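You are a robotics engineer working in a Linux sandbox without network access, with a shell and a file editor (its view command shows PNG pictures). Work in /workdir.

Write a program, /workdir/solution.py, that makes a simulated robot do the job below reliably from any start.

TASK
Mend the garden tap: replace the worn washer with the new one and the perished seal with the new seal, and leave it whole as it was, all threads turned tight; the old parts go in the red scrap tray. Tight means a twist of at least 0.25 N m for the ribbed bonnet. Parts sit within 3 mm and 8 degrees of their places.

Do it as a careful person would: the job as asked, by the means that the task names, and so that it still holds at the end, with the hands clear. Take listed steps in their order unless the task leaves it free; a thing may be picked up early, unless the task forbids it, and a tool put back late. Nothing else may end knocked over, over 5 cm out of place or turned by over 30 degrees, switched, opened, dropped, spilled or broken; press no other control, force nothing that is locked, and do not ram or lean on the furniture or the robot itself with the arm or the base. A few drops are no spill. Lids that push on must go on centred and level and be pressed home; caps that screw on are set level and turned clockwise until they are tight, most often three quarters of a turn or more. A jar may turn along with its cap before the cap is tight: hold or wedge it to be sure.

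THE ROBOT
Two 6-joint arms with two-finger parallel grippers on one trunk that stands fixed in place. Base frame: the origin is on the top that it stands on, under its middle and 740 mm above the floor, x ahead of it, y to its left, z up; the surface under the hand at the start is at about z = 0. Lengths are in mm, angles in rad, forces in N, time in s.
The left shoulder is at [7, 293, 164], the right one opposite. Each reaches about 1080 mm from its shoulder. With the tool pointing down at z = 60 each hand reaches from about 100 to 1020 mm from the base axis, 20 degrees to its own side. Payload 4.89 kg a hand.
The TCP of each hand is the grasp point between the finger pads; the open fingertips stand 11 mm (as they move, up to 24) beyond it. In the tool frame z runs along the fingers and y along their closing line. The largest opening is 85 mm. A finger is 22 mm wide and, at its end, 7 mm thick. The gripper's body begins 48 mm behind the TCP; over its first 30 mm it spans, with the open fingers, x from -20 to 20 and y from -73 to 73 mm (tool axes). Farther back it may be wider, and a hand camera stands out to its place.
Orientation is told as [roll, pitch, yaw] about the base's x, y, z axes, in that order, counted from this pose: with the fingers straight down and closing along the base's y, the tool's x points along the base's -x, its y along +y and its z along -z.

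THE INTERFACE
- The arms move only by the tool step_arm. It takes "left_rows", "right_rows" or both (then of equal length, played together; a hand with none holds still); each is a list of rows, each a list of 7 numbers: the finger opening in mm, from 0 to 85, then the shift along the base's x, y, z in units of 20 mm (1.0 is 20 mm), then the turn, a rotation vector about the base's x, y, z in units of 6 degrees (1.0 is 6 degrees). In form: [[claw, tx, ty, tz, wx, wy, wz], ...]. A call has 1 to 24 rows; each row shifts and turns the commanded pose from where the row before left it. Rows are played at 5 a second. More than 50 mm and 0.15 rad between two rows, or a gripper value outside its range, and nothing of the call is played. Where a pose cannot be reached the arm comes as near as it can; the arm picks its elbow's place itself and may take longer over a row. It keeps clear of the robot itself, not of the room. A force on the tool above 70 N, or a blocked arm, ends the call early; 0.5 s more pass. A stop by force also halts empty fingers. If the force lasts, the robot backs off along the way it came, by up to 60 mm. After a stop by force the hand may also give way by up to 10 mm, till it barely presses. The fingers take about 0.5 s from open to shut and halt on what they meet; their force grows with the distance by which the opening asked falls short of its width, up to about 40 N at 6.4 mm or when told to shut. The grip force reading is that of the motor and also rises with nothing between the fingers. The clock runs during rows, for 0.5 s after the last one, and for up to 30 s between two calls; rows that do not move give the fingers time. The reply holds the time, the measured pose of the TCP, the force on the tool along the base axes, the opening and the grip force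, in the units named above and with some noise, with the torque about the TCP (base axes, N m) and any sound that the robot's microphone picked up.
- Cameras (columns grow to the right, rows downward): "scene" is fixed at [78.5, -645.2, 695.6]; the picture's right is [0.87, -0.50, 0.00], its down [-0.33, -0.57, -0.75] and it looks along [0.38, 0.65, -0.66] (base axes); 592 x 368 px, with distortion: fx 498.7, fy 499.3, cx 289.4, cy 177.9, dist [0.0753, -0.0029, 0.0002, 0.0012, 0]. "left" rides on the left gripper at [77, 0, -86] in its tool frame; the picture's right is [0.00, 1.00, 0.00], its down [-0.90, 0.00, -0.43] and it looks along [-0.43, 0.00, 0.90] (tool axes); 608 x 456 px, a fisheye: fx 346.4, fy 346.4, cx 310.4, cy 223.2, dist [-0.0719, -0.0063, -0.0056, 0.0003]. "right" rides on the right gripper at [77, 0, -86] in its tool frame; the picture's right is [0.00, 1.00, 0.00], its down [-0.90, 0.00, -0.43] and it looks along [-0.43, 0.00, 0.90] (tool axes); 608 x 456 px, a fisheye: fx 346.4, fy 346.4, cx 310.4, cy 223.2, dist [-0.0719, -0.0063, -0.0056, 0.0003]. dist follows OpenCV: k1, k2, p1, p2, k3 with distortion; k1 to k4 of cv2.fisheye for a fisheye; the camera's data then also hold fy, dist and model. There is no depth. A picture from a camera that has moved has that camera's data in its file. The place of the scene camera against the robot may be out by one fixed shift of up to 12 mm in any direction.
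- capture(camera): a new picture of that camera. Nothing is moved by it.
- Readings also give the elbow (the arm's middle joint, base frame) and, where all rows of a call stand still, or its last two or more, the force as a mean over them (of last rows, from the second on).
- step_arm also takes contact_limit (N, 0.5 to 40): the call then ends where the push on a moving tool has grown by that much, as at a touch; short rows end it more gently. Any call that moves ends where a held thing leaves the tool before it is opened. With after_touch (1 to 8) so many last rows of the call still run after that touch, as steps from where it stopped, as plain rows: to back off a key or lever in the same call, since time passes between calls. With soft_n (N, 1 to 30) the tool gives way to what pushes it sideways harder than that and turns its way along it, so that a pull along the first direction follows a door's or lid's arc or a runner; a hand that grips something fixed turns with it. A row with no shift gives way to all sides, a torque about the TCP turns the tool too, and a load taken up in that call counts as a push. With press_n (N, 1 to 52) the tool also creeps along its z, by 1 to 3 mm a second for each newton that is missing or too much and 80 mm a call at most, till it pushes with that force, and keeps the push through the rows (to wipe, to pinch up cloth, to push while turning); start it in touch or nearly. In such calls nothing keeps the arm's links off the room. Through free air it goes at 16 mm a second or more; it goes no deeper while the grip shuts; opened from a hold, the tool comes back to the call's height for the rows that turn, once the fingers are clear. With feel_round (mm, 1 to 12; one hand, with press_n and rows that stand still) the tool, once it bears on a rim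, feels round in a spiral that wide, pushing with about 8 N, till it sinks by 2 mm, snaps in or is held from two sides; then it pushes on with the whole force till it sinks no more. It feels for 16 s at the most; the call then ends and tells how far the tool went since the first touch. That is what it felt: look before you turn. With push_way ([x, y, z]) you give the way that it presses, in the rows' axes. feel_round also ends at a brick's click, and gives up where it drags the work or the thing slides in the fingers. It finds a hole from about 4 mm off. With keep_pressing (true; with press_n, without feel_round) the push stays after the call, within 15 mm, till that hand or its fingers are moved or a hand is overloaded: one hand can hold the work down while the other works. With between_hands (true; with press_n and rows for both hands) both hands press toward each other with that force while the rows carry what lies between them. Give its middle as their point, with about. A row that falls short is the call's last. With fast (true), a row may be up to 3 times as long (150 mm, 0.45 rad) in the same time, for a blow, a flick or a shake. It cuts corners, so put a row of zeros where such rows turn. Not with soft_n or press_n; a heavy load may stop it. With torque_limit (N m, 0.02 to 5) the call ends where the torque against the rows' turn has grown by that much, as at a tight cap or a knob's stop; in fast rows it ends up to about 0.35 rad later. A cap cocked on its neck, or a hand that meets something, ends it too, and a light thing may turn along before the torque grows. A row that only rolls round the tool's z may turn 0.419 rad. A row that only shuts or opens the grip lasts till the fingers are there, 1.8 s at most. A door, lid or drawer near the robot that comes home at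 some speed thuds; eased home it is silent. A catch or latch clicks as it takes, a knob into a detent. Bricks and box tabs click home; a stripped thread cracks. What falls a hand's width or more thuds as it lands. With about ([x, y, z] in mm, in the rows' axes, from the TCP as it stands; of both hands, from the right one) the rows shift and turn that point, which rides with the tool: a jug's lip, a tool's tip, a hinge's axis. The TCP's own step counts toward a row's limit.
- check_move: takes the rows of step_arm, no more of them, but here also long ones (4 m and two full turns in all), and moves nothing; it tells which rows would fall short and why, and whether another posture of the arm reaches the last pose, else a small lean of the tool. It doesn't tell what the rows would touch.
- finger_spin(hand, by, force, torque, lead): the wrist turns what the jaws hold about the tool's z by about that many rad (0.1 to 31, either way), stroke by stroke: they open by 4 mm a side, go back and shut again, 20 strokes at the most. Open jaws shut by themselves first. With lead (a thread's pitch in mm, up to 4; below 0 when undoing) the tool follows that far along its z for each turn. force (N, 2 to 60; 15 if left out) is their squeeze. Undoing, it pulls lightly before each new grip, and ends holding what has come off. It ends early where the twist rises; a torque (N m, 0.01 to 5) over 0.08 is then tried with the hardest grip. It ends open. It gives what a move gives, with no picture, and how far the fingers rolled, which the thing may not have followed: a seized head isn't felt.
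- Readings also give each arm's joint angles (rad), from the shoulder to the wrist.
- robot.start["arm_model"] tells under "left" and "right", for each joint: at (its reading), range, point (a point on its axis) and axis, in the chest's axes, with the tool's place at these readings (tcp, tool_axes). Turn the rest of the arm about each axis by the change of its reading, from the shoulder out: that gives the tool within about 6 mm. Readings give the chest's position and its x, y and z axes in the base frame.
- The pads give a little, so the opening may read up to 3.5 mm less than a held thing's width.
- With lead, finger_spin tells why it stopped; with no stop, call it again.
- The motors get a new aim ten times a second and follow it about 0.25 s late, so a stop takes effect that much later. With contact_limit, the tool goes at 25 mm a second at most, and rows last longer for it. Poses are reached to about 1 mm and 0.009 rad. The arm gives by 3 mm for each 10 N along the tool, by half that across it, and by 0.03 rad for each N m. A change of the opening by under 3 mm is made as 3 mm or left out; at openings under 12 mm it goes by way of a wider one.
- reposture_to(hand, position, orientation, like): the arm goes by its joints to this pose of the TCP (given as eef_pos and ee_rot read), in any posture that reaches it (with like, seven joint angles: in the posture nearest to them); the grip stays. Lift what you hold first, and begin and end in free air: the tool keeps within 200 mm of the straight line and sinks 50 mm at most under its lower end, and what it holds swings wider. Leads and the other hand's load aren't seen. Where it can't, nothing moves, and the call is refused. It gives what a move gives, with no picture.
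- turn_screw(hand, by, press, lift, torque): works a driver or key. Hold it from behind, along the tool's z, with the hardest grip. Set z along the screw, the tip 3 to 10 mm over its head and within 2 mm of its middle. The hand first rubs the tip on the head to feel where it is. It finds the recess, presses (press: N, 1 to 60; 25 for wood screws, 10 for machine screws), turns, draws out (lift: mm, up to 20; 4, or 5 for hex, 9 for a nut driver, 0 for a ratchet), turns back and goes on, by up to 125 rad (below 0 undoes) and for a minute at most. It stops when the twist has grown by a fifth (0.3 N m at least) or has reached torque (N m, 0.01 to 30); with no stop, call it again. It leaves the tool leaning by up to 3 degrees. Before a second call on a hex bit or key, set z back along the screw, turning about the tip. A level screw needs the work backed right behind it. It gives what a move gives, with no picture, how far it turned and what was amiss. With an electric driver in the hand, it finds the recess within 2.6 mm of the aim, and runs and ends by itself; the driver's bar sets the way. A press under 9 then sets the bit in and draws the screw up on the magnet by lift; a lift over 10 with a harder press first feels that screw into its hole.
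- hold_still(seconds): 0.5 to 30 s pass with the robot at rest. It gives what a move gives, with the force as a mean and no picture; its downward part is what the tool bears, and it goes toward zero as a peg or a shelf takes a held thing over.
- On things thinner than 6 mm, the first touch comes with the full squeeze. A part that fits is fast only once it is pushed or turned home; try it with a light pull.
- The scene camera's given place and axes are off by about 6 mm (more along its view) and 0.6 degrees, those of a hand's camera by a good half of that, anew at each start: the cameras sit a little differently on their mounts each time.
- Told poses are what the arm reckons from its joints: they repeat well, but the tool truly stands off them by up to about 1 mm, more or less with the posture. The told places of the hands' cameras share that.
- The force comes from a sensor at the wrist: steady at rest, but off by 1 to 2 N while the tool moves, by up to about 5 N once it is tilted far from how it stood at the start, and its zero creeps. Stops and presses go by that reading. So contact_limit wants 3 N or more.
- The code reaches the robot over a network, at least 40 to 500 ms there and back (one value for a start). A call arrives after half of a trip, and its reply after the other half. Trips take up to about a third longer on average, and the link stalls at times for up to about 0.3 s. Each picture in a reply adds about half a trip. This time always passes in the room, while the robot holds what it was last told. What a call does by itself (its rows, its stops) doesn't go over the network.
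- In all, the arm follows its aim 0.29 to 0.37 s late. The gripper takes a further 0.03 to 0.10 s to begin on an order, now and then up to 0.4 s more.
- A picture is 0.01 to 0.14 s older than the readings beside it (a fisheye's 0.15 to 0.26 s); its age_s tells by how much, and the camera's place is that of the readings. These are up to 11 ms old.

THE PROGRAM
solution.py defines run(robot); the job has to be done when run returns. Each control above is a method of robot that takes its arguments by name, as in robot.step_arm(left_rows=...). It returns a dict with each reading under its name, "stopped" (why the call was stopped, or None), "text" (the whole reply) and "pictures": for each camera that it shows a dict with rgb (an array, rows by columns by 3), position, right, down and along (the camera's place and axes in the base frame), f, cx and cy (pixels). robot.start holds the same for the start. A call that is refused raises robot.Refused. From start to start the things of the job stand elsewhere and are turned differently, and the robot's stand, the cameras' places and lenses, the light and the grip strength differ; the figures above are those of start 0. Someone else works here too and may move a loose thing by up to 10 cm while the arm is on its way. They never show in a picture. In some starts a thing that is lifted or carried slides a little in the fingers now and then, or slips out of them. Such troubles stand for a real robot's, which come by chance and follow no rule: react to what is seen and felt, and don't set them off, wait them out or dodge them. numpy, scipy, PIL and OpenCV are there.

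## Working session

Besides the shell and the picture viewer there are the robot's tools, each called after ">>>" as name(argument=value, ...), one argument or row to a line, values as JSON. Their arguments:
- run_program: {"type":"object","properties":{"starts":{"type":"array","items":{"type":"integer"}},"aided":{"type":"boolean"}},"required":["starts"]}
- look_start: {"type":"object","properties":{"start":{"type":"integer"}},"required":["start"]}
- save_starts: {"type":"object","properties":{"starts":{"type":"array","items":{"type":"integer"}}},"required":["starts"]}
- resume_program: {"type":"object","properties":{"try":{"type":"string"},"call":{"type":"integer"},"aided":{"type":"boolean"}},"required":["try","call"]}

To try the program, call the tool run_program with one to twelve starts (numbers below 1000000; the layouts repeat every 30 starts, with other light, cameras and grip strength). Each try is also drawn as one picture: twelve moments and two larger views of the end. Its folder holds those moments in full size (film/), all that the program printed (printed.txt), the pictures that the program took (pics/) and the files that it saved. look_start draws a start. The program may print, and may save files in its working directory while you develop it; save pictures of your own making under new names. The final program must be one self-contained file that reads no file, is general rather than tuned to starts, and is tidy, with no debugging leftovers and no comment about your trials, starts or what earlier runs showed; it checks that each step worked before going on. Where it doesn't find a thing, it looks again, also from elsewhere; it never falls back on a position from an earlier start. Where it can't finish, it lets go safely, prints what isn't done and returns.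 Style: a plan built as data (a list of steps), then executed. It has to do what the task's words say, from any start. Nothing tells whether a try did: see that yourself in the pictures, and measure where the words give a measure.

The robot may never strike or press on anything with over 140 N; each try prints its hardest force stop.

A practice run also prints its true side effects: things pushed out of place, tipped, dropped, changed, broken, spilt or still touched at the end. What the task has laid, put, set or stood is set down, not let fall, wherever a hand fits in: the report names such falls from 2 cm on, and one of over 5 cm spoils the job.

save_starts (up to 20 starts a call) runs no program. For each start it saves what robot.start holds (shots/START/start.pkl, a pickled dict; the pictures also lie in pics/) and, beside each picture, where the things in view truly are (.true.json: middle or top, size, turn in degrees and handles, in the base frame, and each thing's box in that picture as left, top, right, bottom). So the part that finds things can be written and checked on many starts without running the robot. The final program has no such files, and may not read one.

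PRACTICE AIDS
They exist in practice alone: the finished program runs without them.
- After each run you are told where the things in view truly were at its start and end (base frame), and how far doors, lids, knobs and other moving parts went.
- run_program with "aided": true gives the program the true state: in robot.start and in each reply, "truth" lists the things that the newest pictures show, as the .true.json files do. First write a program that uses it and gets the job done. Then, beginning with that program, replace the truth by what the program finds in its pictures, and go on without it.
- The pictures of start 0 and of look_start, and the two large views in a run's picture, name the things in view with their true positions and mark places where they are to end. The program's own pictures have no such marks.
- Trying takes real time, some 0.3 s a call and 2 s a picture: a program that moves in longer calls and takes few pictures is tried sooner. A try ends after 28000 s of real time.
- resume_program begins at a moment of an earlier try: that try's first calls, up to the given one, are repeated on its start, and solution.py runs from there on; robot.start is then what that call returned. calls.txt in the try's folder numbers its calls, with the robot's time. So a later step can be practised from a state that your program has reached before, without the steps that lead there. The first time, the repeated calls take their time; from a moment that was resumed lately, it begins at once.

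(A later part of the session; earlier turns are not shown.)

```bash
cd /workdir; python3 -c "
import json,pickle
for s in range(30):
    th={}
    for c in ['scene','left','right']:
        for t in json.load(open(f'shots/{s}/pics/000_{c}.true.json'))['things']:
            th.setdefault(t['name'],t)
    d=pickle.load(open(f'shots/{s}/start.pkl','rb'))
    print('==',s,d['left_eef_pos'],d['right_eef_pos'],d['pictures']['scene']['position'],d['pictures']['scene']['rgb'].shape, d['pictures']['left']['rgb'].shape, d['pictures']['left']['f'], d['pictures']['left']['model'])
    for n,t in sorted(th.items()):
        print('   ',n,t.get('centre',t.get('top')),t['size'],t['yaw'],t.get('foot_top_z'))
"
```

```text
== 0 [462.3, 107.4, 387.4] [502.8, -248.6, 402.5] [  78.5 -645.2  695.6] (368, 592, 3) (456, 608, 3) 346.4 fisheye
    blue handwheel [268.0, -50.0, 152.0] [41.0, 41.0, 22.0] -90.0 [140.0, 163.0]
    garden tap leaflet [560.0, -97.0, 133.0] [420.0, 193.0, 265.0] -92.0 [0.0, 265.0]
    new seal [307.0, -209.0, 21.0] [37.0, 37.0, 4.0] -127.0 [19.0, 23.0]
    new washer [427.0, -39.0, 16.0] [19.0, 19.0, 32.0] 81.0 [0.0, 33.0]
    perished seal [268.0, -50.0, 90.0] [37.0, 37.0, 4.0] -90.0 [88.0, 92.0]
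    red scrap tray [288.0, 200.0, 11.0] [130.0, 90.0, 22.0] -90.0 [0.0, 22.0]
    ribbed bonnet [268.0, -50.0, 110.0] [38.0, 38.0, 37.0] -90.0 [92.0, 129.0]
    single bobbin block [307.0, -209.0, 11.0] [60.0, 60.0, 22.0] -127.0 [0.0, 22.0]
    tap scrap [288.0, 200.0, 4.0] [124.0, 84.0] -90.0 None
== 1 [468.0, 78.0, 428.5] [543.9, -382.1, 364.5] [  23.6 -764.5  660.1] (368, 592, 3) (456, 608, 3) 346.4 fisheye
    blue handwheel [268.0, -100.0, 152.0] [41.0, 41.0, 22.0] -90.0 [140.0, 163.0]
    brass spindle [268.0, -100.0, 125.0] [20.0, 20.0, 60.0] -90.0 [95.0, 155.0]
    garden tap leaflet [636.0, -38.0, 133.0] [420.0, 193.0, 265.0] -95.0 [0.0, 265.0]
    new seal [431.0, -147.0, 21.0] [37.0, 37.0, 4.0] -117.0 [19.0, 23.0]
    new washer [309.0, -267.0, 16.0] [19.0, 19.0, 32.0] 117.0 [0.0, 33.0]
    perished seal [268.0, -100.0, 90.0] [37.0, 37.0, 4.0] -90.0 [88.0, 92.0]
    ribbed bonnet [268.0, -100.0, 110.0] [38.0, 38.0, 37.0] -90.0 [92.0, 129.0]
    single bobbin block [431.0, -147.0, 11.0] [60.0, 60.0, 22.0] -117.0 [0.0, 22.0]
    steel parts dish [648.0, -620.0, 21.0] [150.0, 146.0, 42.0] -90.0 [0.0, 42.0]
    tap scrap [288.0, 150.0, 4.0] [124.0, 84.0] -90.0 None
== 2 [467.0, 86.2, 365.3] [481.9, -286.9, 417.4] [  4.1 418.9 896.4] (368, 592, 3) (456, 608, 3) 346.4 fisheye
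    blue handwheel [268.0, -50.0, 152.0] [41.0, 41.0, 22.0] -90.0 [140.0, 163.0]
    garden tap leaflet [527.0, -91.0, 133.0] [420.0, 193.0, 265.0] -96.0 [0.0, 265.0]
    new seal [284.0, -216.0, 21.0] [37.0, 37.0, 4.0] -117.0 [19.0, 23.0]
    new washer [378.0, -118.0, 16.0] [19.0, 19.0, 32.0] -77.0 [0.0, 33.0]
    perished seal [268.0, -50.0, 90.0] [37.0, 37.0, 4.0] -90.0 [88.0, 92.0]
    red scrap tray [288.0, 200.0, 11.0] [130.0, 90.0, 22.0] -90.0 [0.0, 22.0]
    ribbed bonnet [268.0, -50.0, 110.0] [38.0, 38.0, 37.0] -90.0 [92.0, 129.0]
    tap scrap [288.0, 200.0, 4.0] [124.0, 84.0] -90.0 None
== 3 [561.1, 6.2, 377.4] [419.3, -485.9, 361.1] [-95.1  -3.5 823.4] (368, 592, 3) (456, 608, 3) 346.4 fisheye
    blue handwheel [218.0, -100.0, 152.0] [41.0, 41.0, 22.0] -90.0 [140.0, 163.0]
    brass spindle [218.0, -100.0, 125.0] [20.0, 20.0, 60.0] -90.0 [95.0, 155.0]
    garden tap leaflet [513.0, -85.0, 133.0] [420.0, 193.0, 265.0] -94.0 [0.0, 265.0]
    lid [628.0, 380.0, 153.0] [66.0, 66.0, 46.0] -90.0 [130.0, 176.0]
    new seal [321.0, -153.0, 21.0] [37.0, 37.0, 4.0] -57.0 [19.0, 23.0]
    new washer [141.0, -212.0, 16.0] [19.0, 19.0, 32.0] 104.0 [0.0, 33.0]
    perished seal [218.0, -100.0, 90.0] [37.0, 37.0, 4.0] -90.0 [88.0, 92.0]
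    ribbed bonnet [218.0, -100.0, 110.0] [38.0, 38.0, 37.0] -90.0 [92.0, 129.0]
    steel parts dish [598.0, -620.0, 21.0] [150.0, 146.0, 42.0] -90.0 [0.0, 42.0]
    tap scrap [238.0, 150.0, 4.0] [124.0, 84.0] -90.0 None
== 4 [471.1, 57.9, 439.0] [445.4, -341.3, 405.7] [  81.3 -713.6  679.2] (368, 592, 3) (456, 608, 3) 346.4 fisheye
    blue handwheel [268.0, -50.0, 152.0] [41.0, 41.0, 22.0] -90.0 [140.0, 163.0]
    garden tap leaflet [596.0, 81.0, 133.0] [420.0, 193.0, 265.0] -82.0 [0.0, 265.0]
    new seal [355.0, -220.0, 21.0] [37.0, 37.0, 4.0] -68.0 [19.0, 23.0]
    new washer [242.0, -179.0, 16.0] [19.0, 19.0, 32.0] -129.0 [0.0, 33.0]
    perished seal [268.0, -50.0, 90.0] [37.0, 37.0, 4.0] -90.0 [88.0, 92.0]
    ribbed bonnet [268.0, -50.0, 110.0] [38.0, 38.0, 37.0] -90.0 [92.0, 129.0]
    single bobbin block [355.0, -220.0, 11.0] [60.0, 60.0, 22.0] -68.0 [0.0, 22.0]
    tap scrap [288.0, 200.0, 4.0] [124.0, 84.0] -90.0 None
== 5 [474.7, 2.4, 412.0] [434.0, -355.4, 403.8] [195.3 877.6 915.2] (368, 592, 3) (456, 608, 3) 346.4 fisheye
    blue handwheel [268.0, -100.0, 152.0] [41.0, 41.0, 22.0] -90.0 [140.0, 163.0]
    garden tap leaflet [566.0, -129.0, 133.0] [420.0, 193.0, 265.0] -107.0 [0.0, 265.0]
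    new seal [209.0, -248.0, 21.0] [37.0, 37.0, 4.0] -114.0 [19.0, 23.0]
    new washer [347.0, -120.0, 16.0] [19.0, 19.0, 32.0] 162.0 [0.0, 33.0]
    perished seal [268.0, -100.0, 90.0] [37.0, 37.0, 4.0] -90.0 [88.0, 92.0]
    ribbed bonnet [268.0, -100.0, 110.0] [38.0, 38.0, 37.0] -90.0 [92.0, 129.0]
    tap scrap [288.0, 150.0, 4.0] [124.0, 84.0] -90.0 None
== 6 [523.8, 201.5, 331.0] [523.5, -200.9, 399.4] [-80.5  28.9 988.5] (368, 592, 3) (456, 608, 3) 346.4 fisheye
    blue handwheel [218.0, 0.0, 152.0] [41.0, 41.0, 22.0] -90.0 [140.0, 163.0]
    brass spindle [218.0, 0.0, 125.0] [20.0, 20.0, 60.0] -90.0 [95.0, 155.0]
    garden tap leaflet [427.0, 108.0, 133.0] [420.0, 193.0, 265.0] -93.0 [0.0, 265.0]
    lid [628.0, 480.0, 153.0] [66.0, 66.0, 46.0] -90.0 [130.0, 176.0]
    new seal [240.0, -202.0, 21.0] [37.0, 37.0, 4.0] -71.0 [19.0, 23.0]
    new washer [254.0, -135.0, 16.0] [19.0, 19.0, 32.0] -52.0 [0.0, 33.0]
    penetrating oil can [628.0, 480.0, 81.0] [66.0, 66.0, 162.0] -90.0 [0.0, 162.0]
    perished seal [218.0, 0.0, 90.0] [37.0, 37.0, 4.0] -90.0 [88.0, 92.0]
    red scrap tray [238.0, 250.0, 11.0] [130.0, 90.0, 22.0] -90.0 [0.0, 22.0]
    ribbed bonnet [218.0, 0.0, 110.0] [38.0, 38.0, 37.0] -90.0 [92.0, 129.0]
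    tap scrap [238.0, 250.0, 4.0] [124.0, 84.0] -90.0 None
== 7 [466.9, 85.6, 372.4] [482.8, -285.2, 423.4] [ 45.5 712.8 644.4] (368, 592, 3) (456, 608, 3) 346.4 fisheye
    blue handwheel [218.0, -50.0, 152.0] [41.0, 41.0, 22.0] -90.0 [140.0, 163.0]
    brass spindle [218.0, -50.0, 125.0] [20.0, 20.0, 60.0] -90.0 [95.0, 155.0]
    garden tap leaflet [534.0, 54.0, 133.0] [420.0, 193.0, 265.0] -95.0 [0.0, 265.0]
    lid [628.0, 430.0, 153.0] [66.0, 66.0, 46.0] -90.0 [130.0, 176.0]
    new seal [349.0, -84.0, 21.0] [37.0, 37.0, 4.0] -97.0 [19.0, 23.0]
    new washer [237.0, -224.0, 16.0] [19.0, 19.0, 32.0] 35.0 [0.0, 33.0]
    perished seal [218.0, -50.0, 90.0] [37.0, 37.0, 4.0] -90.0 [88.0, 92.0]
    red scrap tray [238.0, 200.0, 11.0] [130.0, 90.0, 22.0] -90.0 [0.0, 22.0]
    ribbed bonnet [218.0, -50.0, 110.0] [38.0, 38.0, 37.0] -90.0 [92.0, 129.0]
    single bobbin block [349.0, -84.0, 11.0] [60.0, 60.0, 22.0] -97.0 [0.0, 22.0]
    tap scrap [238.0, 200.0, 4.0] [124.0, 84.0] -90.0 None
== 8 [511.7, 229.6, 386.7] [454.2, -139.4, 426.9] [ 33.2 730.2 737.5] (368, 592, 3) (456, 608, 3) 346.4 fisheye
    blue handwheel [268.0, 0.0, 152.0] [41.0, 41.0, 22.0] -90.0 [140.0, 163.0]
    garden tap leaflet [534.0, -80.0, 133.0] [420.0, 193.0, 265.0] -103.0 [0.0, 265.0]
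    lid [678.0, 480.0, 153.0] [66.0, 66.0, 46.0] -90.0 [130.0, 176.0]
    new seal [286.0, -181.0, 21.0] [37.0, 37.0, 4.0] -78.0 [19.0, 23.0]
    new washer [48.0, -92.0, 16.0] [19.0, 19.0, 32.0] -116.0 [0.0, 33.0]
    penetrating oil can [678.0, 480.0, 81.0] [66.0, 66.0, 162.0] -90.0 [0.0, 162.0]
    perished seal [268.0, 0.0, 90.0] [37.0, 37.0, 4.0] -90.0 [88.0, 92.0]
    red scrap tray [288.0, 250.0, 11.0] [130.0, 90.0, 22.0] -90.0 [0.0, 22.0]
    ribbed bonnet [268.0, 0.0, 110.0] [38.0, 38.0, 37.0] -90.0 [92.0, 129.0]
    tap scrap [288.0, 250.0, 4.0] [124.0, 84.0] -90.0 None
== 9 [474.2, 25.4, 386.5] [565.7, -515.6, 351.4] [-98.   -3.1 821.4] (368, 592, 3) (456, 608, 3) 346.4 fisheye
    blue handwheel [168.0, -50.0, 152.0] [41.0, 41.0, 22.0] -90.0 [140.0, 163.0]
    garden tap leaflet [386.0, -188.0, 133.0] [420.0, 193.0, 265.0] -93.0 [0.0, 265.0]
    new seal [168.0, -187.0, 21.0] [37.0, 37.0, 4.0] -60.0 [19.0, 23.0]
    new washer [235.0, -278.0, 16.0] [19.0, 19.0, 32.0] -43.0 [0.0, 33.0]
    perished seal [168.0, -50.0, 90.0] [37.0, 37.0, 4.0] -90.0 [88.0, 92.0]
    ribbed bonnet [168.0, -50.0, 110.0] [38.0, 38.0, 37.0] -90.0 [92.0, 129.0]
    steel parts dish [548.0, -570.0, 21.0] [150.0, 146.0, 42.0] -90.0 [0.0, 42.0]
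    tap scrap [188.0, 200.0, 4.0] [124.0, 84.0] -90.0 None
== 10 [548.4, 116.9, 339.7] [500.5, -253.4, 378.8] [-245.3 -874.3  841. ] (368, 592, 3) (456, 608, 3) 346.4 fisheye
    blue handwheel [268.0, -50.0, 152.0] [41.0, 41.0, 22.0] -90.0 [140.0, 163.0]
    garden tap leaflet [524.0, -55.0, 133.0] [420.0, 193.0, 265.0] -86.0 [0.0, 265.0]
    lid [678.0, 430.0, 153.0] [66.0, 66.0, 46.0] -90.0 [130.0, 176.0]
    new seal [282.0, -223.0, 21.0] [37.0, 37.0, 4.0] -98.0 [19.0, 23.0]
    new washer [179.0, -56.0, 16.0] [19.0, 19.0, 32.0] 91.0 [0.0, 33.0]
    penetrating oil can [678.0, 430.0, 81.0] [66.0, 66.0, 162.0] -90.0 [0.0, 162.0]
    perished seal [268.0, -50.0, 90.0] [37.0, 37.0, 4.0] -90.0 [88.0, 92.0]
    red scrap tray [288.0, 200.0, 11.0] [130.0, 90.0, 22.0] -90.0 [0.0, 22.0]
    ribbed bonnet [268.0, -50.0, 110.0] [38.0, 38.0, 37.0] -90.0 [92.0, 129.0]
    single bobbin block [282.0, -223.0, 11.0] [60.0, 60.0, 22.0] -98.0 [0.0, 22.0]
    tap scrap [288.0, 200.0, 4.0] [124.0, 84.0] -90.0 None
== 11 [535.9, 165.9, 382.6] [559.8, -320.5, 343.4] [  26.   -98.6 1116.3] (368, 592, 3) (456, 608, 3) 346.4 fisheye
    blue handwheel [218.0, -50.0, 152.0] [41.0, 41.0, 22.0] -90.0 [140.0, 163.0]
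    garden tap leaflet [579.0, -71.0, 133.0] [420.0, 193.0, 265.0] -96.0 [0.0, 265.0]
    lid [628.0, 430.0, 153.0] [66.0, 66.0, 46.0] -90.0 [130.0, 176.0]
    new seal [382.0, -150.0, 21.0] [37.0, 37.0, 4.0] -93.0 [19.0, 23.0]
    new washer [53.0, -80.0, 16.0] [19.0, 19.0, 32.0] -63.0 [0.0, 33.0]
    penetrating oil can [628.0, 430.0, 81.0] [66.0, 66.0, 162.0] -90.0 [0.0, 162.0]
    perished seal [218.0, -50.0, 90.0] [37.0, 37.0, 4.0] -90.0 [88.0, 92.0]
    ribbed bonnet [218.0, -50.0, 110.0] [38.0, 38.0, 37.0] -90.0 [92.0, 129.0]
    single bobbin block [382.0, -150.0, 11.0] [60.0, 60.0, 22.0] -93.0 [0.0, 22.0]
    steel parts dish [598.0, -570.0, 21.0] [150.0, 146.0, 42.0] -90.0 [0.0, 42.0]
    tap scrap [238.0, 200.0, 4.0] [124.0, 84.0] -90.0 None
== 12 [569.3, 319.9, 387.6] [565.9, -239.4, 356.9] [-6.0000e-01  9.1800e+01  1.0154e+03] (368, 592, 3) (456, 608, 3) 346.4 fisheye
    blue handwheel [268.0, 0.0, 152.0] [41.0, 41.0, 22.0] -90.0 [140.0, 163.0]
    brass spindle [268.0, 0.0, 125.0] [20.0, 20.0, 60.0] -90.0 [95.0, 155.0]
    garden tap leaflet [598.0, 31.0, 133.0] [420.0, 193.0, 265.0] -94.0 [0.0, 265.0]
    lid [678.0, 480.0, 153.0] [66.0, 66.0, 46.0] -90.0 [130.0, 176.0]
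    new seal [387.0, -167.0, 21.0] [37.0, 37.0, 4.0] -63.0 [19.0, 23.0]
    new washer [359.0, -17.0, 16.0] [19.0, 19.0, 32.0] -109.0 [0.0, 33.0]
    penetrating oil can [678.0, 480.0, 81.0] [66.0, 66.0, 162.0] -90.0 [0.0, 162.0]
    perished seal [268.0, 0.0, 90.0] [37.0, 37.0, 4.0] -90.0 [88.0, 92.0]
    ribbed bonnet [268.0, 0.0, 110.0] [38.0, 38.0, 37.0] -90.0 [92.0, 129.0]
    single bobbin block [387.0, -167.0, 11.0] [60.0, 60.0, 22.0] -63.0 [0.0, 22.0]
    tap scrap [288.0, 250.0, 4.0] [124.0, 84.0] -90.0 None
== 13 [539.8, 153.7, 369.5] [563.6, -361.4, 384.4] [ 10.3 684.2 628.5] (368, 592, 3) (456, 608, 3) 346.4 fisheye
    blue handwheel [268.0, -50.0, 152.0] [41.0, 41.0, 22.0] -90.0 [140.0, 163.0]
    brass spindle [268.0, -50.0, 125.0] [20.0, 20.0, 60.0] -90.0 [95.0, 155.0]
    garden tap leaflet [504.0, -183.0, 133.0] [420.0, 193.0, 265.0] -93.0 [0.0, 265.0]
    lid [678.0, 430.0, 153.0] [66.0, 66.0, 46.0] -90.0 [130.0, 176.0]
    new seal [248.0, -195.0, 21.0] [37.0, 37.0, 4.0] -92.0 [19.0, 23.0]
    new washer [353.0, -29.0, 16.0] [19.0, 19.0, 32.0] 37.0 [0.0, 33.0]
    penetrating oil can [678.0, 430.0, 81.0] [66.0, 66.0, 162.0] -90.0 [0.0, 162.0]
    perished seal [268.0, -50.0, 90.0] [37.0, 37.0, 4.0] -90.0 [88.0, 92.0]
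    red scrap tray [288.0, 200.0, 11.0] [130.0, 90.0, 22.0] -90.0 [0.0, 22.0]
    ribbed bonnet [268.0, -50.0, 110.0] [38.0, 38.0, 37.0] -90.0 [92.0, 129.0]
    steel parts dish [648.0, -570.0, 21.0] [150.0, 146.0, 42.0] -90.0 [0.0, 42.0]
    tap scrap [288.0, 200.0, 4.0] [124.0, 84.0] -90.0 None
== 14 [557.5, 241.9, 380.5] [521.9, -206.2, 379.2] [ 182.1 -618.9  674.5] (368, 592, 3) (456, 608, 3) 346.4 fisheye
    blue handwheel [268.0, 0.0, 152.0] [41.0, 41.0, 22.0] -90.0 [140.0, 163.0]
    garden tap leaflet [611.0, -72.0, 133.0] [420.0, 193.0, 265.0] -87.0 [0.0, 265.0]
    lid [678.0, 480.0, 153.0] [66.0, 66.0, 46.0] -90.0 [130.0, 176.0]
    new seal [305.0, -138.0, 21.0] [37.0, 37.0, 4.0] -90.0 [19.0, 23.0]
    new washer [472.0, -76.0, 16.0] [19.0, 19.0, 32.0] 128.0 [0.0, 33.0]
    penetrating oil can [678.0, 480.0, 81.0] [66.0, 66.0, 162.0] -90.0 [0.0, 162.0]
    perished seal [268.0, 0.0, 90.0] [37.0, 37.0, 4.0] -90.0 [88.0, 92.0]
    ribbed bonnet [268.0, 0.0, 110.0] [38.0, 38.0, 37.0] -90.0 [92.0, 129.0]
    single bobbin block [305.0, -138.0, 11.0] [60.0, 60.0, 22.0] -90.0 [0.0, 22.0]
    tap scrap [288.0, 250.0, 4.0] [124.0, 84.0] -90.0 None
== 15 [474.8, -18.3, 391.7] [415.3, -435.9, 371.8] [-705.2  511.9 1326.7] (368, 592, 3) (456, 608, 3) 346.4 fisheye
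    blue handwheel [268.0, -150.0, 152.0] [41.0, 41.0, 22.0] -90.0 [140.0, 163.0]
    garden tap leaflet [578.0, -227.0, 133.0] [420.0, 193.0, 265.0] -77.0 [0.0, 265.0]
    new seal [338.0, -335.0, 21.0] [37.0, 37.0, 4.0] -106.0 [19.0, 23.0]
    new washer [186.0, -113.0, 16.0] [19.0, 19.0, 32.0] 81.0 [0.0, 33.0]
    perished seal [268.0, -150.0, 90.0] [37.0, 37.0, 4.0] -90.0 [88.0, 92.0]
    red scrap tray [288.0, 100.0, 11.0] [130.0, 90.0, 22.0] -90.0 [0.0, 22.0]
    ribbed bonnet [268.0, -150.0, 110.0] [38.0, 38.0, 37.0] -90.0 [92.0, 129.0]
    single bobbin block [338.0, -335.0, 11.0] [60.0, 60.0, 22.0] -106.0 [0.0, 22.0]
    tap scrap [288.0, 100.0, 4.0] [124.0, 84.0] -90.0 None
== 16 [461.9, 108.4, 397.1] [636.1, -331.7, 334.1] [-99.7  16.7 821.7] (368, 592, 3) (456, 608, 3) 346.4 fisheye
    blue handwheel [168.0, -50.0, 152.0] [41.0, 41.0, 22.0] -90.0 [140.0, 163.0]
    garden tap leaflet [503.0, -80.0, 133.0] [420.0, 193.0, 265.0] -83.0 [0.0, 265.0]
    lid [578.0, 430.0, 153.0] [66.0, 66.0, 46.0] -90.0 [130.0, 176.0]
    new seal [240.0, -174.0, 21.0] [37.0, 37.0, 4.0] -127.0 [19.0, 23.0]
    new washer [284.0, -44.0, 16.0] [19.0, 19.0, 32.0] 87.0 [0.0, 33.0]
    perished seal [168.0, -50.0, 90.0] [37.0, 37.0, 4.0] -90.0 [88.0, 92.0]
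    ribbed bonnet [168.0, -50.0, 110.0] [38.0, 38.0, 37.0] -90.0 [92.0, 129.0]
    steel parts dish [548.0, -570.0, 21.0] [150.0, 146.0, 42.0] -90.0 [0.0, 42.0]
    tap scrap [188.0, 200.0, 4.0] [124.0, 84.0] -90.0 None
== 17 [473.5, 32.8, 414.2] [503.3, -348.5, 400.4] [ -46.4   75.1 1094.4] (368, 592, 3) (456, 608, 3) 346.4 fisheye
    blue handwheel [218.0, -50.0, 152.0] [41.0, 41.0, 22.0] -90.0 [140.0, 163.0]
    brass spindle [218.0, -50.0, 125.0] [20.0, 20.0, 60.0] -90.0 [95.0, 155.0]
    garden tap leaflet [502.0, -177.0, 133.0] [420.0, 193.0, 265.0] -96.0 [0.0, 265.0]
    new seal [220.0, -211.0, 21.0] [37.0, 37.0, 4.0] -91.0 [19.0, 23.0]
    new washer [94.0, -210.0, 16.0] [19.0, 19.0, 32.0] -29.0 [0.0, 33.0]
    perished seal [218.0, -50.0, 90.0] [37.0, 37.0, 4.0] -90.0 [88.0, 92.0]
    ribbed bonnet [218.0, -50.0, 110.0] [38.0, 38.0, 37.0] -90.0 [92.0, 129.0]
    tap scrap [238.0, 200.0, 4.0] [124.0, 84.0] -90.0 None
== 18 [451.7, 147.8, 431.9] [515.2, -222.3, 370.7] [-816.4 -984.1  991.9] (368, 592, 3) (456, 608, 3) 346.4 fisheye
    blue handwheel [268.0, 0.0, 152.0] [41.0, 41.0, 22.0] -90.0 [140.0, 163.0]
    garden tap leaflet [544.0, 98.0, 133.0] [420.0, 193.0, 265.0] -88.0 [0.0, 265.0]
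    new seal [357.0, -189.0, 21.0] [37.0, 37.0, 4.0] -102.0 [19.0, 23.0]
    new washer [108.0, -96.0, 16.0] [19.0, 19.0, 32.0] -71.0 [0.0, 33.0]
    perished seal [268.0, 0.0, 90.0] [37.0, 37.0, 4.0] -90.0 [88.0, 92.0]
    ribbed bonnet [268.0, 0.0, 110.0] [38.0, 38.0, 37.0] -90.0 [92.0, 129.0]
    single bobbin block [357.0, -189.0, 11.0] [60.0, 60.0, 22.0] -102.0 [0.0, 22.0]
    tap scrap [288.0, 250.0, 4.0] [124.0, 84.0] -90.0 None
== 19 [473.5, -33.6, 426.2] [551.7, -583.9, 362.7] [ -84.8   29.9 1398.2] (368, 592, 3) (456, 608, 3) 346.4 fisheye
    blue handwheel [268.0, -150.0, 152.0] [41.0, 41.0, 22.0] -90.0 [140.0, 163.0]
    brass spindle [268.0, -150.0, 125.0] [20.0, 20.0, 60.0] -90.0 [95.0, 155.0]
    garden tap leaflet [556.0, -256.0, 133.0] [420.0, 193.0, 265.0] -99.0 [0.0, 265.0]
    new seal [321.0, -332.0, 21.0] [37.0, 37.0, 4.0] -97.0 [19.0, 23.0]
    new washer [369.0, -114.0, 16.0] [19.0, 19.0, 32.0] -168.0 [0.0, 33.0]
    perished seal [268.0, -150.0, 90.0] [37.0, 37.0, 4.0] -90.0 [88.0, 92.0]
    ribbed bonnet [268.0, -150.0, 110.0] [38.0, 38.0, 37.0] -90.0 [92.0, 129.0]
    steel parts dish [648.0, -670.0, 21.0] [150.0, 146.0, 42.0] -90.0 [0.0, 42.0]
    tap scrap [288.0, 100.0, 4.0] [124.0, 84.0] -90.0 None
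== 20 [452.3, 145.2, 426.5] [525.5, -336.3, 361.0] [ 125.5 -749.7  684.8] (368, 592, 3) (456, 608, 3) 346.4 fisheye
    blue handwheel [268.0, -50.0, 152.0] [41.0, 41.0, 22.0] -90.0 [140.0, 163.0]
    brass spindle [268.0, -50.0, 125.0] [20.0, 20.0, 60.0] -90.0 [95.0, 155.0]
    garden tap leaflet [615.0, -89.0, 133.0] [420.0, 193.0, 265.0] -84.0 [0.0, 265.0]
    new seal [223.0, -263.0, 21.0] [37.0, 37.0, 4.0] -81.0 [19.0, 23.0]
    new washer [369.0, -137.0, 16.0] [19.0, 19.0, 32.0] 108.0 [0.0, 33.0]
    perished seal [268.0, -50.0, 90.0] [37.0, 37.0, 4.0] -90.0 [88.0, 92.0]
    ribbed bonnet [268.0, -50.0, 110.0] [38.0, 38.0, 37.0] -90.0 [92.0, 129.0]
    steel parts dish [648.0, -570.0, 21.0] [150.0, 146.0, 42.0] -90.0 [0.0, 42.0]
    tap scrap [288.0, 200.0, 4.0] [124.0, 84.0] -90.0 None
== 21 [477.4, 294.3, 407.2] [536.0, -166.1, 343.7] [-30.   -2.6 970.4] (368, 592, 3) (456, 608, 3) 346.4 fisheye
    blue handwheel [218.0, 50.0, 152.0] [41.0, 41.0, 22.0] -90.0 [140.0, 163.0]
    brass spindle [218.0, 50.0, 125.0] [20.0, 20.0, 60.0] -90.0 [95.0, 155.0]
    garden tap leaflet [487.0, 31.0, 133.0] [420.0, 193.0, 265.0] -97.0 [0.0, 265.0]
    lid [628.0, 530.0, 153.0] [66.0, 66.0, 46.0] -90.0 [130.0, 176.0]
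    new seal [262.0, -102.0, 21.0] [37.0, 37.0, 4.0] -108.0 [19.0, 23.0]
    new washer [247.0, -236.0, 16.0] [19.0, 19.0, 32.0] -34.0 [0.0, 33.0]
    penetrating oil can [628.0, 530.0, 81.0] [66.0, 66.0, 162.0] -90.0 [0.0, 162.0]
    perished seal [218.0, 50.0, 90.0] [37.0, 37.0, 4.0] -90.0 [88.0, 92.0]
    ribbed bonnet [218.0, 50.0, 110.0] [38.0, 38.0, 37.0] -90.0 [92.0, 129.0]
    single bobbin block [262.0, -102.0, 11.0] [60.0, 60.0, 22.0] -108.0 [0.0, 22.0]
    tap scrap [238.0, 300.0, 4.0] [124.0, 84.0] -90.0 None
== 22 [474.2, -23.4, 394.2] [476.8, -509.8, 408.2] [ -20.7 -896.6  720.1] (368, 592, 3) (456, 608, 3) 346.4 fisheye
    blue handwheel [268.0, -150.0, 152.0] [41.0, 41.0, 22.0] -90.0 [140.0, 163.0]
    garden tap leaflet [552.0, -155.0, 133.0] [420.0, 193.0, 265.0] -90.0 [0.0, 265.0]
    new seal [381.0, -221.0, 21.0] [37.0, 37.0, 4.0] -103.0 [19.0, 23.0]
    new washer [170.0, -126.0, 16.0] [19.0, 19.0, 32.0] -101.0 [0.0, 33.0]
    perished seal [268.0, -150.0, 90.0] [37.0, 37.0, 4.0] -90.0 [88.0, 92.0]
    red scrap tray [288.0, 100.0, 11.0] [130.0, 90.0, 22.0] -90.0 [0.0, 22.0]
    ribbed bonnet [268.0, -150.0, 110.0] [38.0, 38.0, 37.0] -90.0 [92.0, 129.0]
    single bobbin block [381.0, -221.0, 11.0] [60.0, 60.0, 22.0] -103.0 [0.0, 22.0]
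    tap scrap [288.0, 100.0, 4.0] [124.0, 84.0] -90.0 None
== 23 [585.9, 422.6, 365.9] [459.3, -122.0, 408.0] [ -92.2 1055.7  993.8] (368, 592, 3) (456, 608, 3) 346.4 fisheye
    blue handwheel [268.0, 50.0, 152.0] [41.0, 41.0, 22.0] -90.0 [140.0, 163.0]
    brass spindle [268.0, 50.0, 125.0] [20.0, 20.0, 60.0] -90.0 [95.0, 155.0]
    garden tap leaflet [552.0, 52.0, 133.0] [420.0, 193.0, 265.0] -108.0 [0.0, 265.0]
    lid [678.0, 530.0, 153.0] [66.0, 66.0, 46.0] -90.0 [130.0, 176.0]
    new seal [307.0, -70.0, 21.0] [37.0, 37.0, 4.0] -68.0 [19.0, 23.0]
    new washer [136.0, -169.0, 16.0] [19.0, 19.0, 32.0] 34.0 [0.0, 33.0]
    penetrating oil can [678.0, 530.0, 81.0] [66.0, 66.0, 162.0] -90.0 [0.0, 162.0]
    perished seal [268.0, 50.0, 90.0] [37.0, 37.0, 4.0] -90.0 [88.0, 92.0]
    ribbed bonnet [268.0, 50.0, 110.0] [38.0, 38.0, 37.0] -90.0 [92.0, 129.0]
    single bobbin block [307.0, -70.0, 11.0] [60.0, 60.0, 22.0] -68.0 [0.0, 22.0]
    tap scrap [288.0, 300.0, 4.0] [124.0, 84.0] -90.0 None
== 24 [560.0, 33.3, 348.5] [499.2, -636.2, 346.0] [-223.6  434.4  674.7] (368, 592, 3) (456, 608, 3) 346.4 fisheye
    blue handwheel [218.0, -100.0, 152.0] [41.0, 41.0, 22.0] -90.0 [140.0, 163.0]
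    garden tap leaflet [493.0, 18.0, 133.0] [420.0, 193.0, 265.0] -98.0 [0.0, 265.0]
    lid [628.0, 380.0, 153.0] [66.0, 66.0, 46.0] -90.0 [130.0, 176.0]
    new seal [285.0, -242.0, 21.0] [37.0, 37.0, 4.0] -94.0 [19.0, 23.0]
    new washer [216.0, -247.0, 16.0] [19.0, 19.0, 32.0] -41.0 [0.0, 33.0]
    perished seal [218.0, -100.0, 90.0] [37.0, 37.0, 4.0] -90.0 [88.0, 92.0]
    ribbed bonnet [218.0, -100.0, 110.0] [38.0, 38.0, 37.0] -90.0 [92.0, 129.0]
    steel parts dish [598.0, -620.0, 21.0] [150.0, 146.0, 42.0] -90.0 [0.0, 42.0]
    tap scrap [238.0, 150.0, 4.0] [124.0, 84.0] -90.0 None
== 25 [453.8, 140.0, 424.4] [477.3, -295.0, 362.6] [267.8 709.8 612.4] (368, 592, 3) (456, 608, 3) 346.4 fisheye
    blue handwheel [268.0, -50.0, 152.0] [41.0, 41.0, 22.0] -90.0 [140.0, 163.0]
    brass spindle [268.0, -50.0, 125.0] [20.0, 20.0, 60.0] -90.0 [95.0, 155.0]
    garden tap leaflet [608.0, -48.0, 133.0] [420.0, 193.0, 265.0] -102.0 [0.0, 265.0]
    new seal [222.0, -191.0, 21.0] [37.0, 37.0, 4.0] -123.0 [19.0, 23.0]
    new washer [178.0, -83.0, 16.0] [19.0, 19.0, 32.0] 116.0 [0.0, 33.0]
    perished seal [268.0, -50.0, 90.0] [37.0, 37.0, 4.0] -90.0 [88.0, 92.0]
    ribbed bonnet [268.0, -50.0, 110.0] [38.0, 38.0, 37.0] -90.0 [92.0, 129.0]
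    single bobbin block [222.0, -191.0, 11.0] [60.0, 60.0, 22.0] -123.0 [0.0, 22.0]
    tap scrap [288.0, 200.0, 4.0] [124.0, 84.0] -90.0 None
== 26 [467.3, 83.2, 406.5] [531.4, -425.1, 341.0] [ 24.5 377.1 899.6] (368, 592, 3) (456, 608, 3) 346.4 fisheye
    blue handwheel [218.0, -100.0, 152.0] [41.0, 41.0, 22.0] -90.0 [140.0, 163.0]
    brass spindle [218.0, -100.0, 125.0] [20.0, 20.0, 60.0] -90.0 [95.0, 155.0]
    garden tap leaflet [548.0, -19.0, 133.0] [420.0, 193.0, 265.0] -97.0 [0.0, 265.0]
    lid [628.0, 380.0, 153.0] [66.0, 66.0, 46.0] -90.0 [130.0, 176.0]
    new seal [357.0, -163.0, 21.0] [37.0, 37.0, 4.0] -65.0 [19.0, 23.0]
    new washer [318.0, 2.0, 16.0] [19.0, 19.0, 32.0] -125.0 [0.0, 33.0]
    perished seal [218.0, -100.0, 90.0] [37.0, 37.0, 4.0] -90.0 [88.0, 92.0]
    ribbed bonnet [218.0, -100.0, 110.0] [38.0, 38.0, 37.0] -90.0 [92.0, 129.0]
    steel parts dish [598.0, -620.0, 21.0] [150.0, 146.0, 42.0] -90.0 [0.0, 42.0]
    tap scrap [238.0, 150.0, 4.0] [124.0, 84.0] -90.0 None
== 27 [380.5, 78.5, 434.0] [482.6, -285.8, 407.1] [ 128.2 -713.9  655.6] (368, 592, 3) (456, 608, 3) 346.4 fisheye
    blue handwheel [268.0, -50.0, 152.0] [41.0, 41.0, 22.0] -90.0 [140.0, 163.0]
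    garden tap leaflet [574.0, 0.0, 133.0] [420.0, 193.0, 265.0] -85.0 [0.0, 265.0]
    new seal [309.0, -214.0, 21.0] [37.0, 37.0, 4.0] -123.0 [19.0, 23.0]
    new washer [356.0, -76.0, 16.0] [19.0, 19.0, 32.0] -112.0 [0.0, 33.0]
    perished seal [268.0, -50.0, 90.0] [37.0, 37.0, 4.0] -90.0 [88.0, 92.0]
    ribbed bonnet [268.0, -50.0, 110.0] [38.0, 38.0, 37.0] -90.0 [92.0, 129.0]
    single bobbin block [309.0, -214.0, 11.0] [60.0, 60.0, 22.0] -123.0 [0.0, 22.0]
    tap scrap [288.0, 200.0, 4.0] [124.0, 84.0] -90.0 None
== 28 [467.9, 83.1, 398.4] [524.9, -314.0, 421.1] [  87.5    7.3 1094.8] (368, 592, 3) (456, 608, 3) 346.4 fisheye
    blue handwheel [268.0, -50.0, 152.0] [41.0, 41.0, 22.0] -90.0 [140.0, 163.0]
    garden tap leaflet [619.0, -91.0, 133.0] [420.0, 193.0, 265.0] -91.0 [0.0, 265.0]
    new seal [442.0, -105.0, 21.0] [37.0, 37.0, 4.0] -52.0 [19.0, 23.0]
    new washer [184.0, -303.0, 16.0] [19.0, 19.0, 32.0] -76.0 [0.0, 33.0]
    perished seal [268.0, -50.0, 90.0] [37.0, 37.0, 4.0] -90.0 [88.0, 92.0]
    red scrap tray [288.0, 200.0, 11.0] [130.0, 90.0, 22.0] -90.0 [0.0, 22.0]
    ribbed bonnet [268.0, -50.0, 110.0] [38.0, 38.0, 37.0] -90.0 [92.0, 129.0]
    single bobbin block [442.0, -105.0, 11.0] [60.0, 60.0, 22.0] -52.0 [0.0, 22.0]
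    tap scrap [288.0, 200.0, 4.0] [124.0, 84.0] -90.0 None
== 29 [470.7, -61.9, 408.3] [350.9, -503.3, 355.7] [-18.7 204.1 861.8] (368, 592, 3) (456, 608, 3) 346.4 fisheye
    blue handwheel [218.0, -150.0, 152.0] [41.0, 41.0, 22.0] -90.0 [140.0, 163.0]
    brass spindle [218.0, -150.0, 125.0] [20.0, 20.0, 60.0] -90.0 [95.0, 155.0]
    garden tap leaflet [578.0, -84.0, 133.0] [420.0, 193.0, 265.0] -82.0 [0.0, 265.0]
    new seal [238.0, -329.0, 21.0] [37.0, 37.0, 4.0] -128.0 [19.0, 23.0]
    new washer [397.0, -203.0, 16.0] [19.0, 19.0, 32.0] 33.0 [0.0, 33.0]
    perished seal [218.0, -150.0, 90.0] [37.0, 37.0, 4.0] -90.0 [88.0, 92.0]
    red scrap tray [311.0, -141.0, 11.0] [130.0, 90.0, 22.0] 85.0 [0.0, 22.0]
    ribbed bonnet [218.0, -150.0, 110.0] [38.0, 38.0, 37.0] -90.0 [92.0, 129.0]
    single bobbin block [238.0, -329.0, 11.0] [60.0, 60.0, 22.0] -128.0 [0.0, 22.0]
    tap scrap [311.0, -141.0, 4.0] [124.0, 84.0] 85.0 None
```

```bash
cd /workdir; mkdir -p v; python3 -c "
import cv2,numpy as np
for k in range(3):
    ims=[cv2.resize(cv2.imread(f'shots/{s}/pics/000_scene.png'),(592,368)) for s in range(k*10,k*10+10)]
    for i,im in enumerate(ims): cv2.putText(im,str(k*10+i),(10,30),0,1,(0,255,255),2)
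    ims+= [np.zeros_like(ims[0])]*2
    cv2.imwrite(f'v/m{k}.png',np.vstack([np.hstack(ims[i*3:i*3+3]) for i in range(4)]))
"
```

```text
(no output)
```

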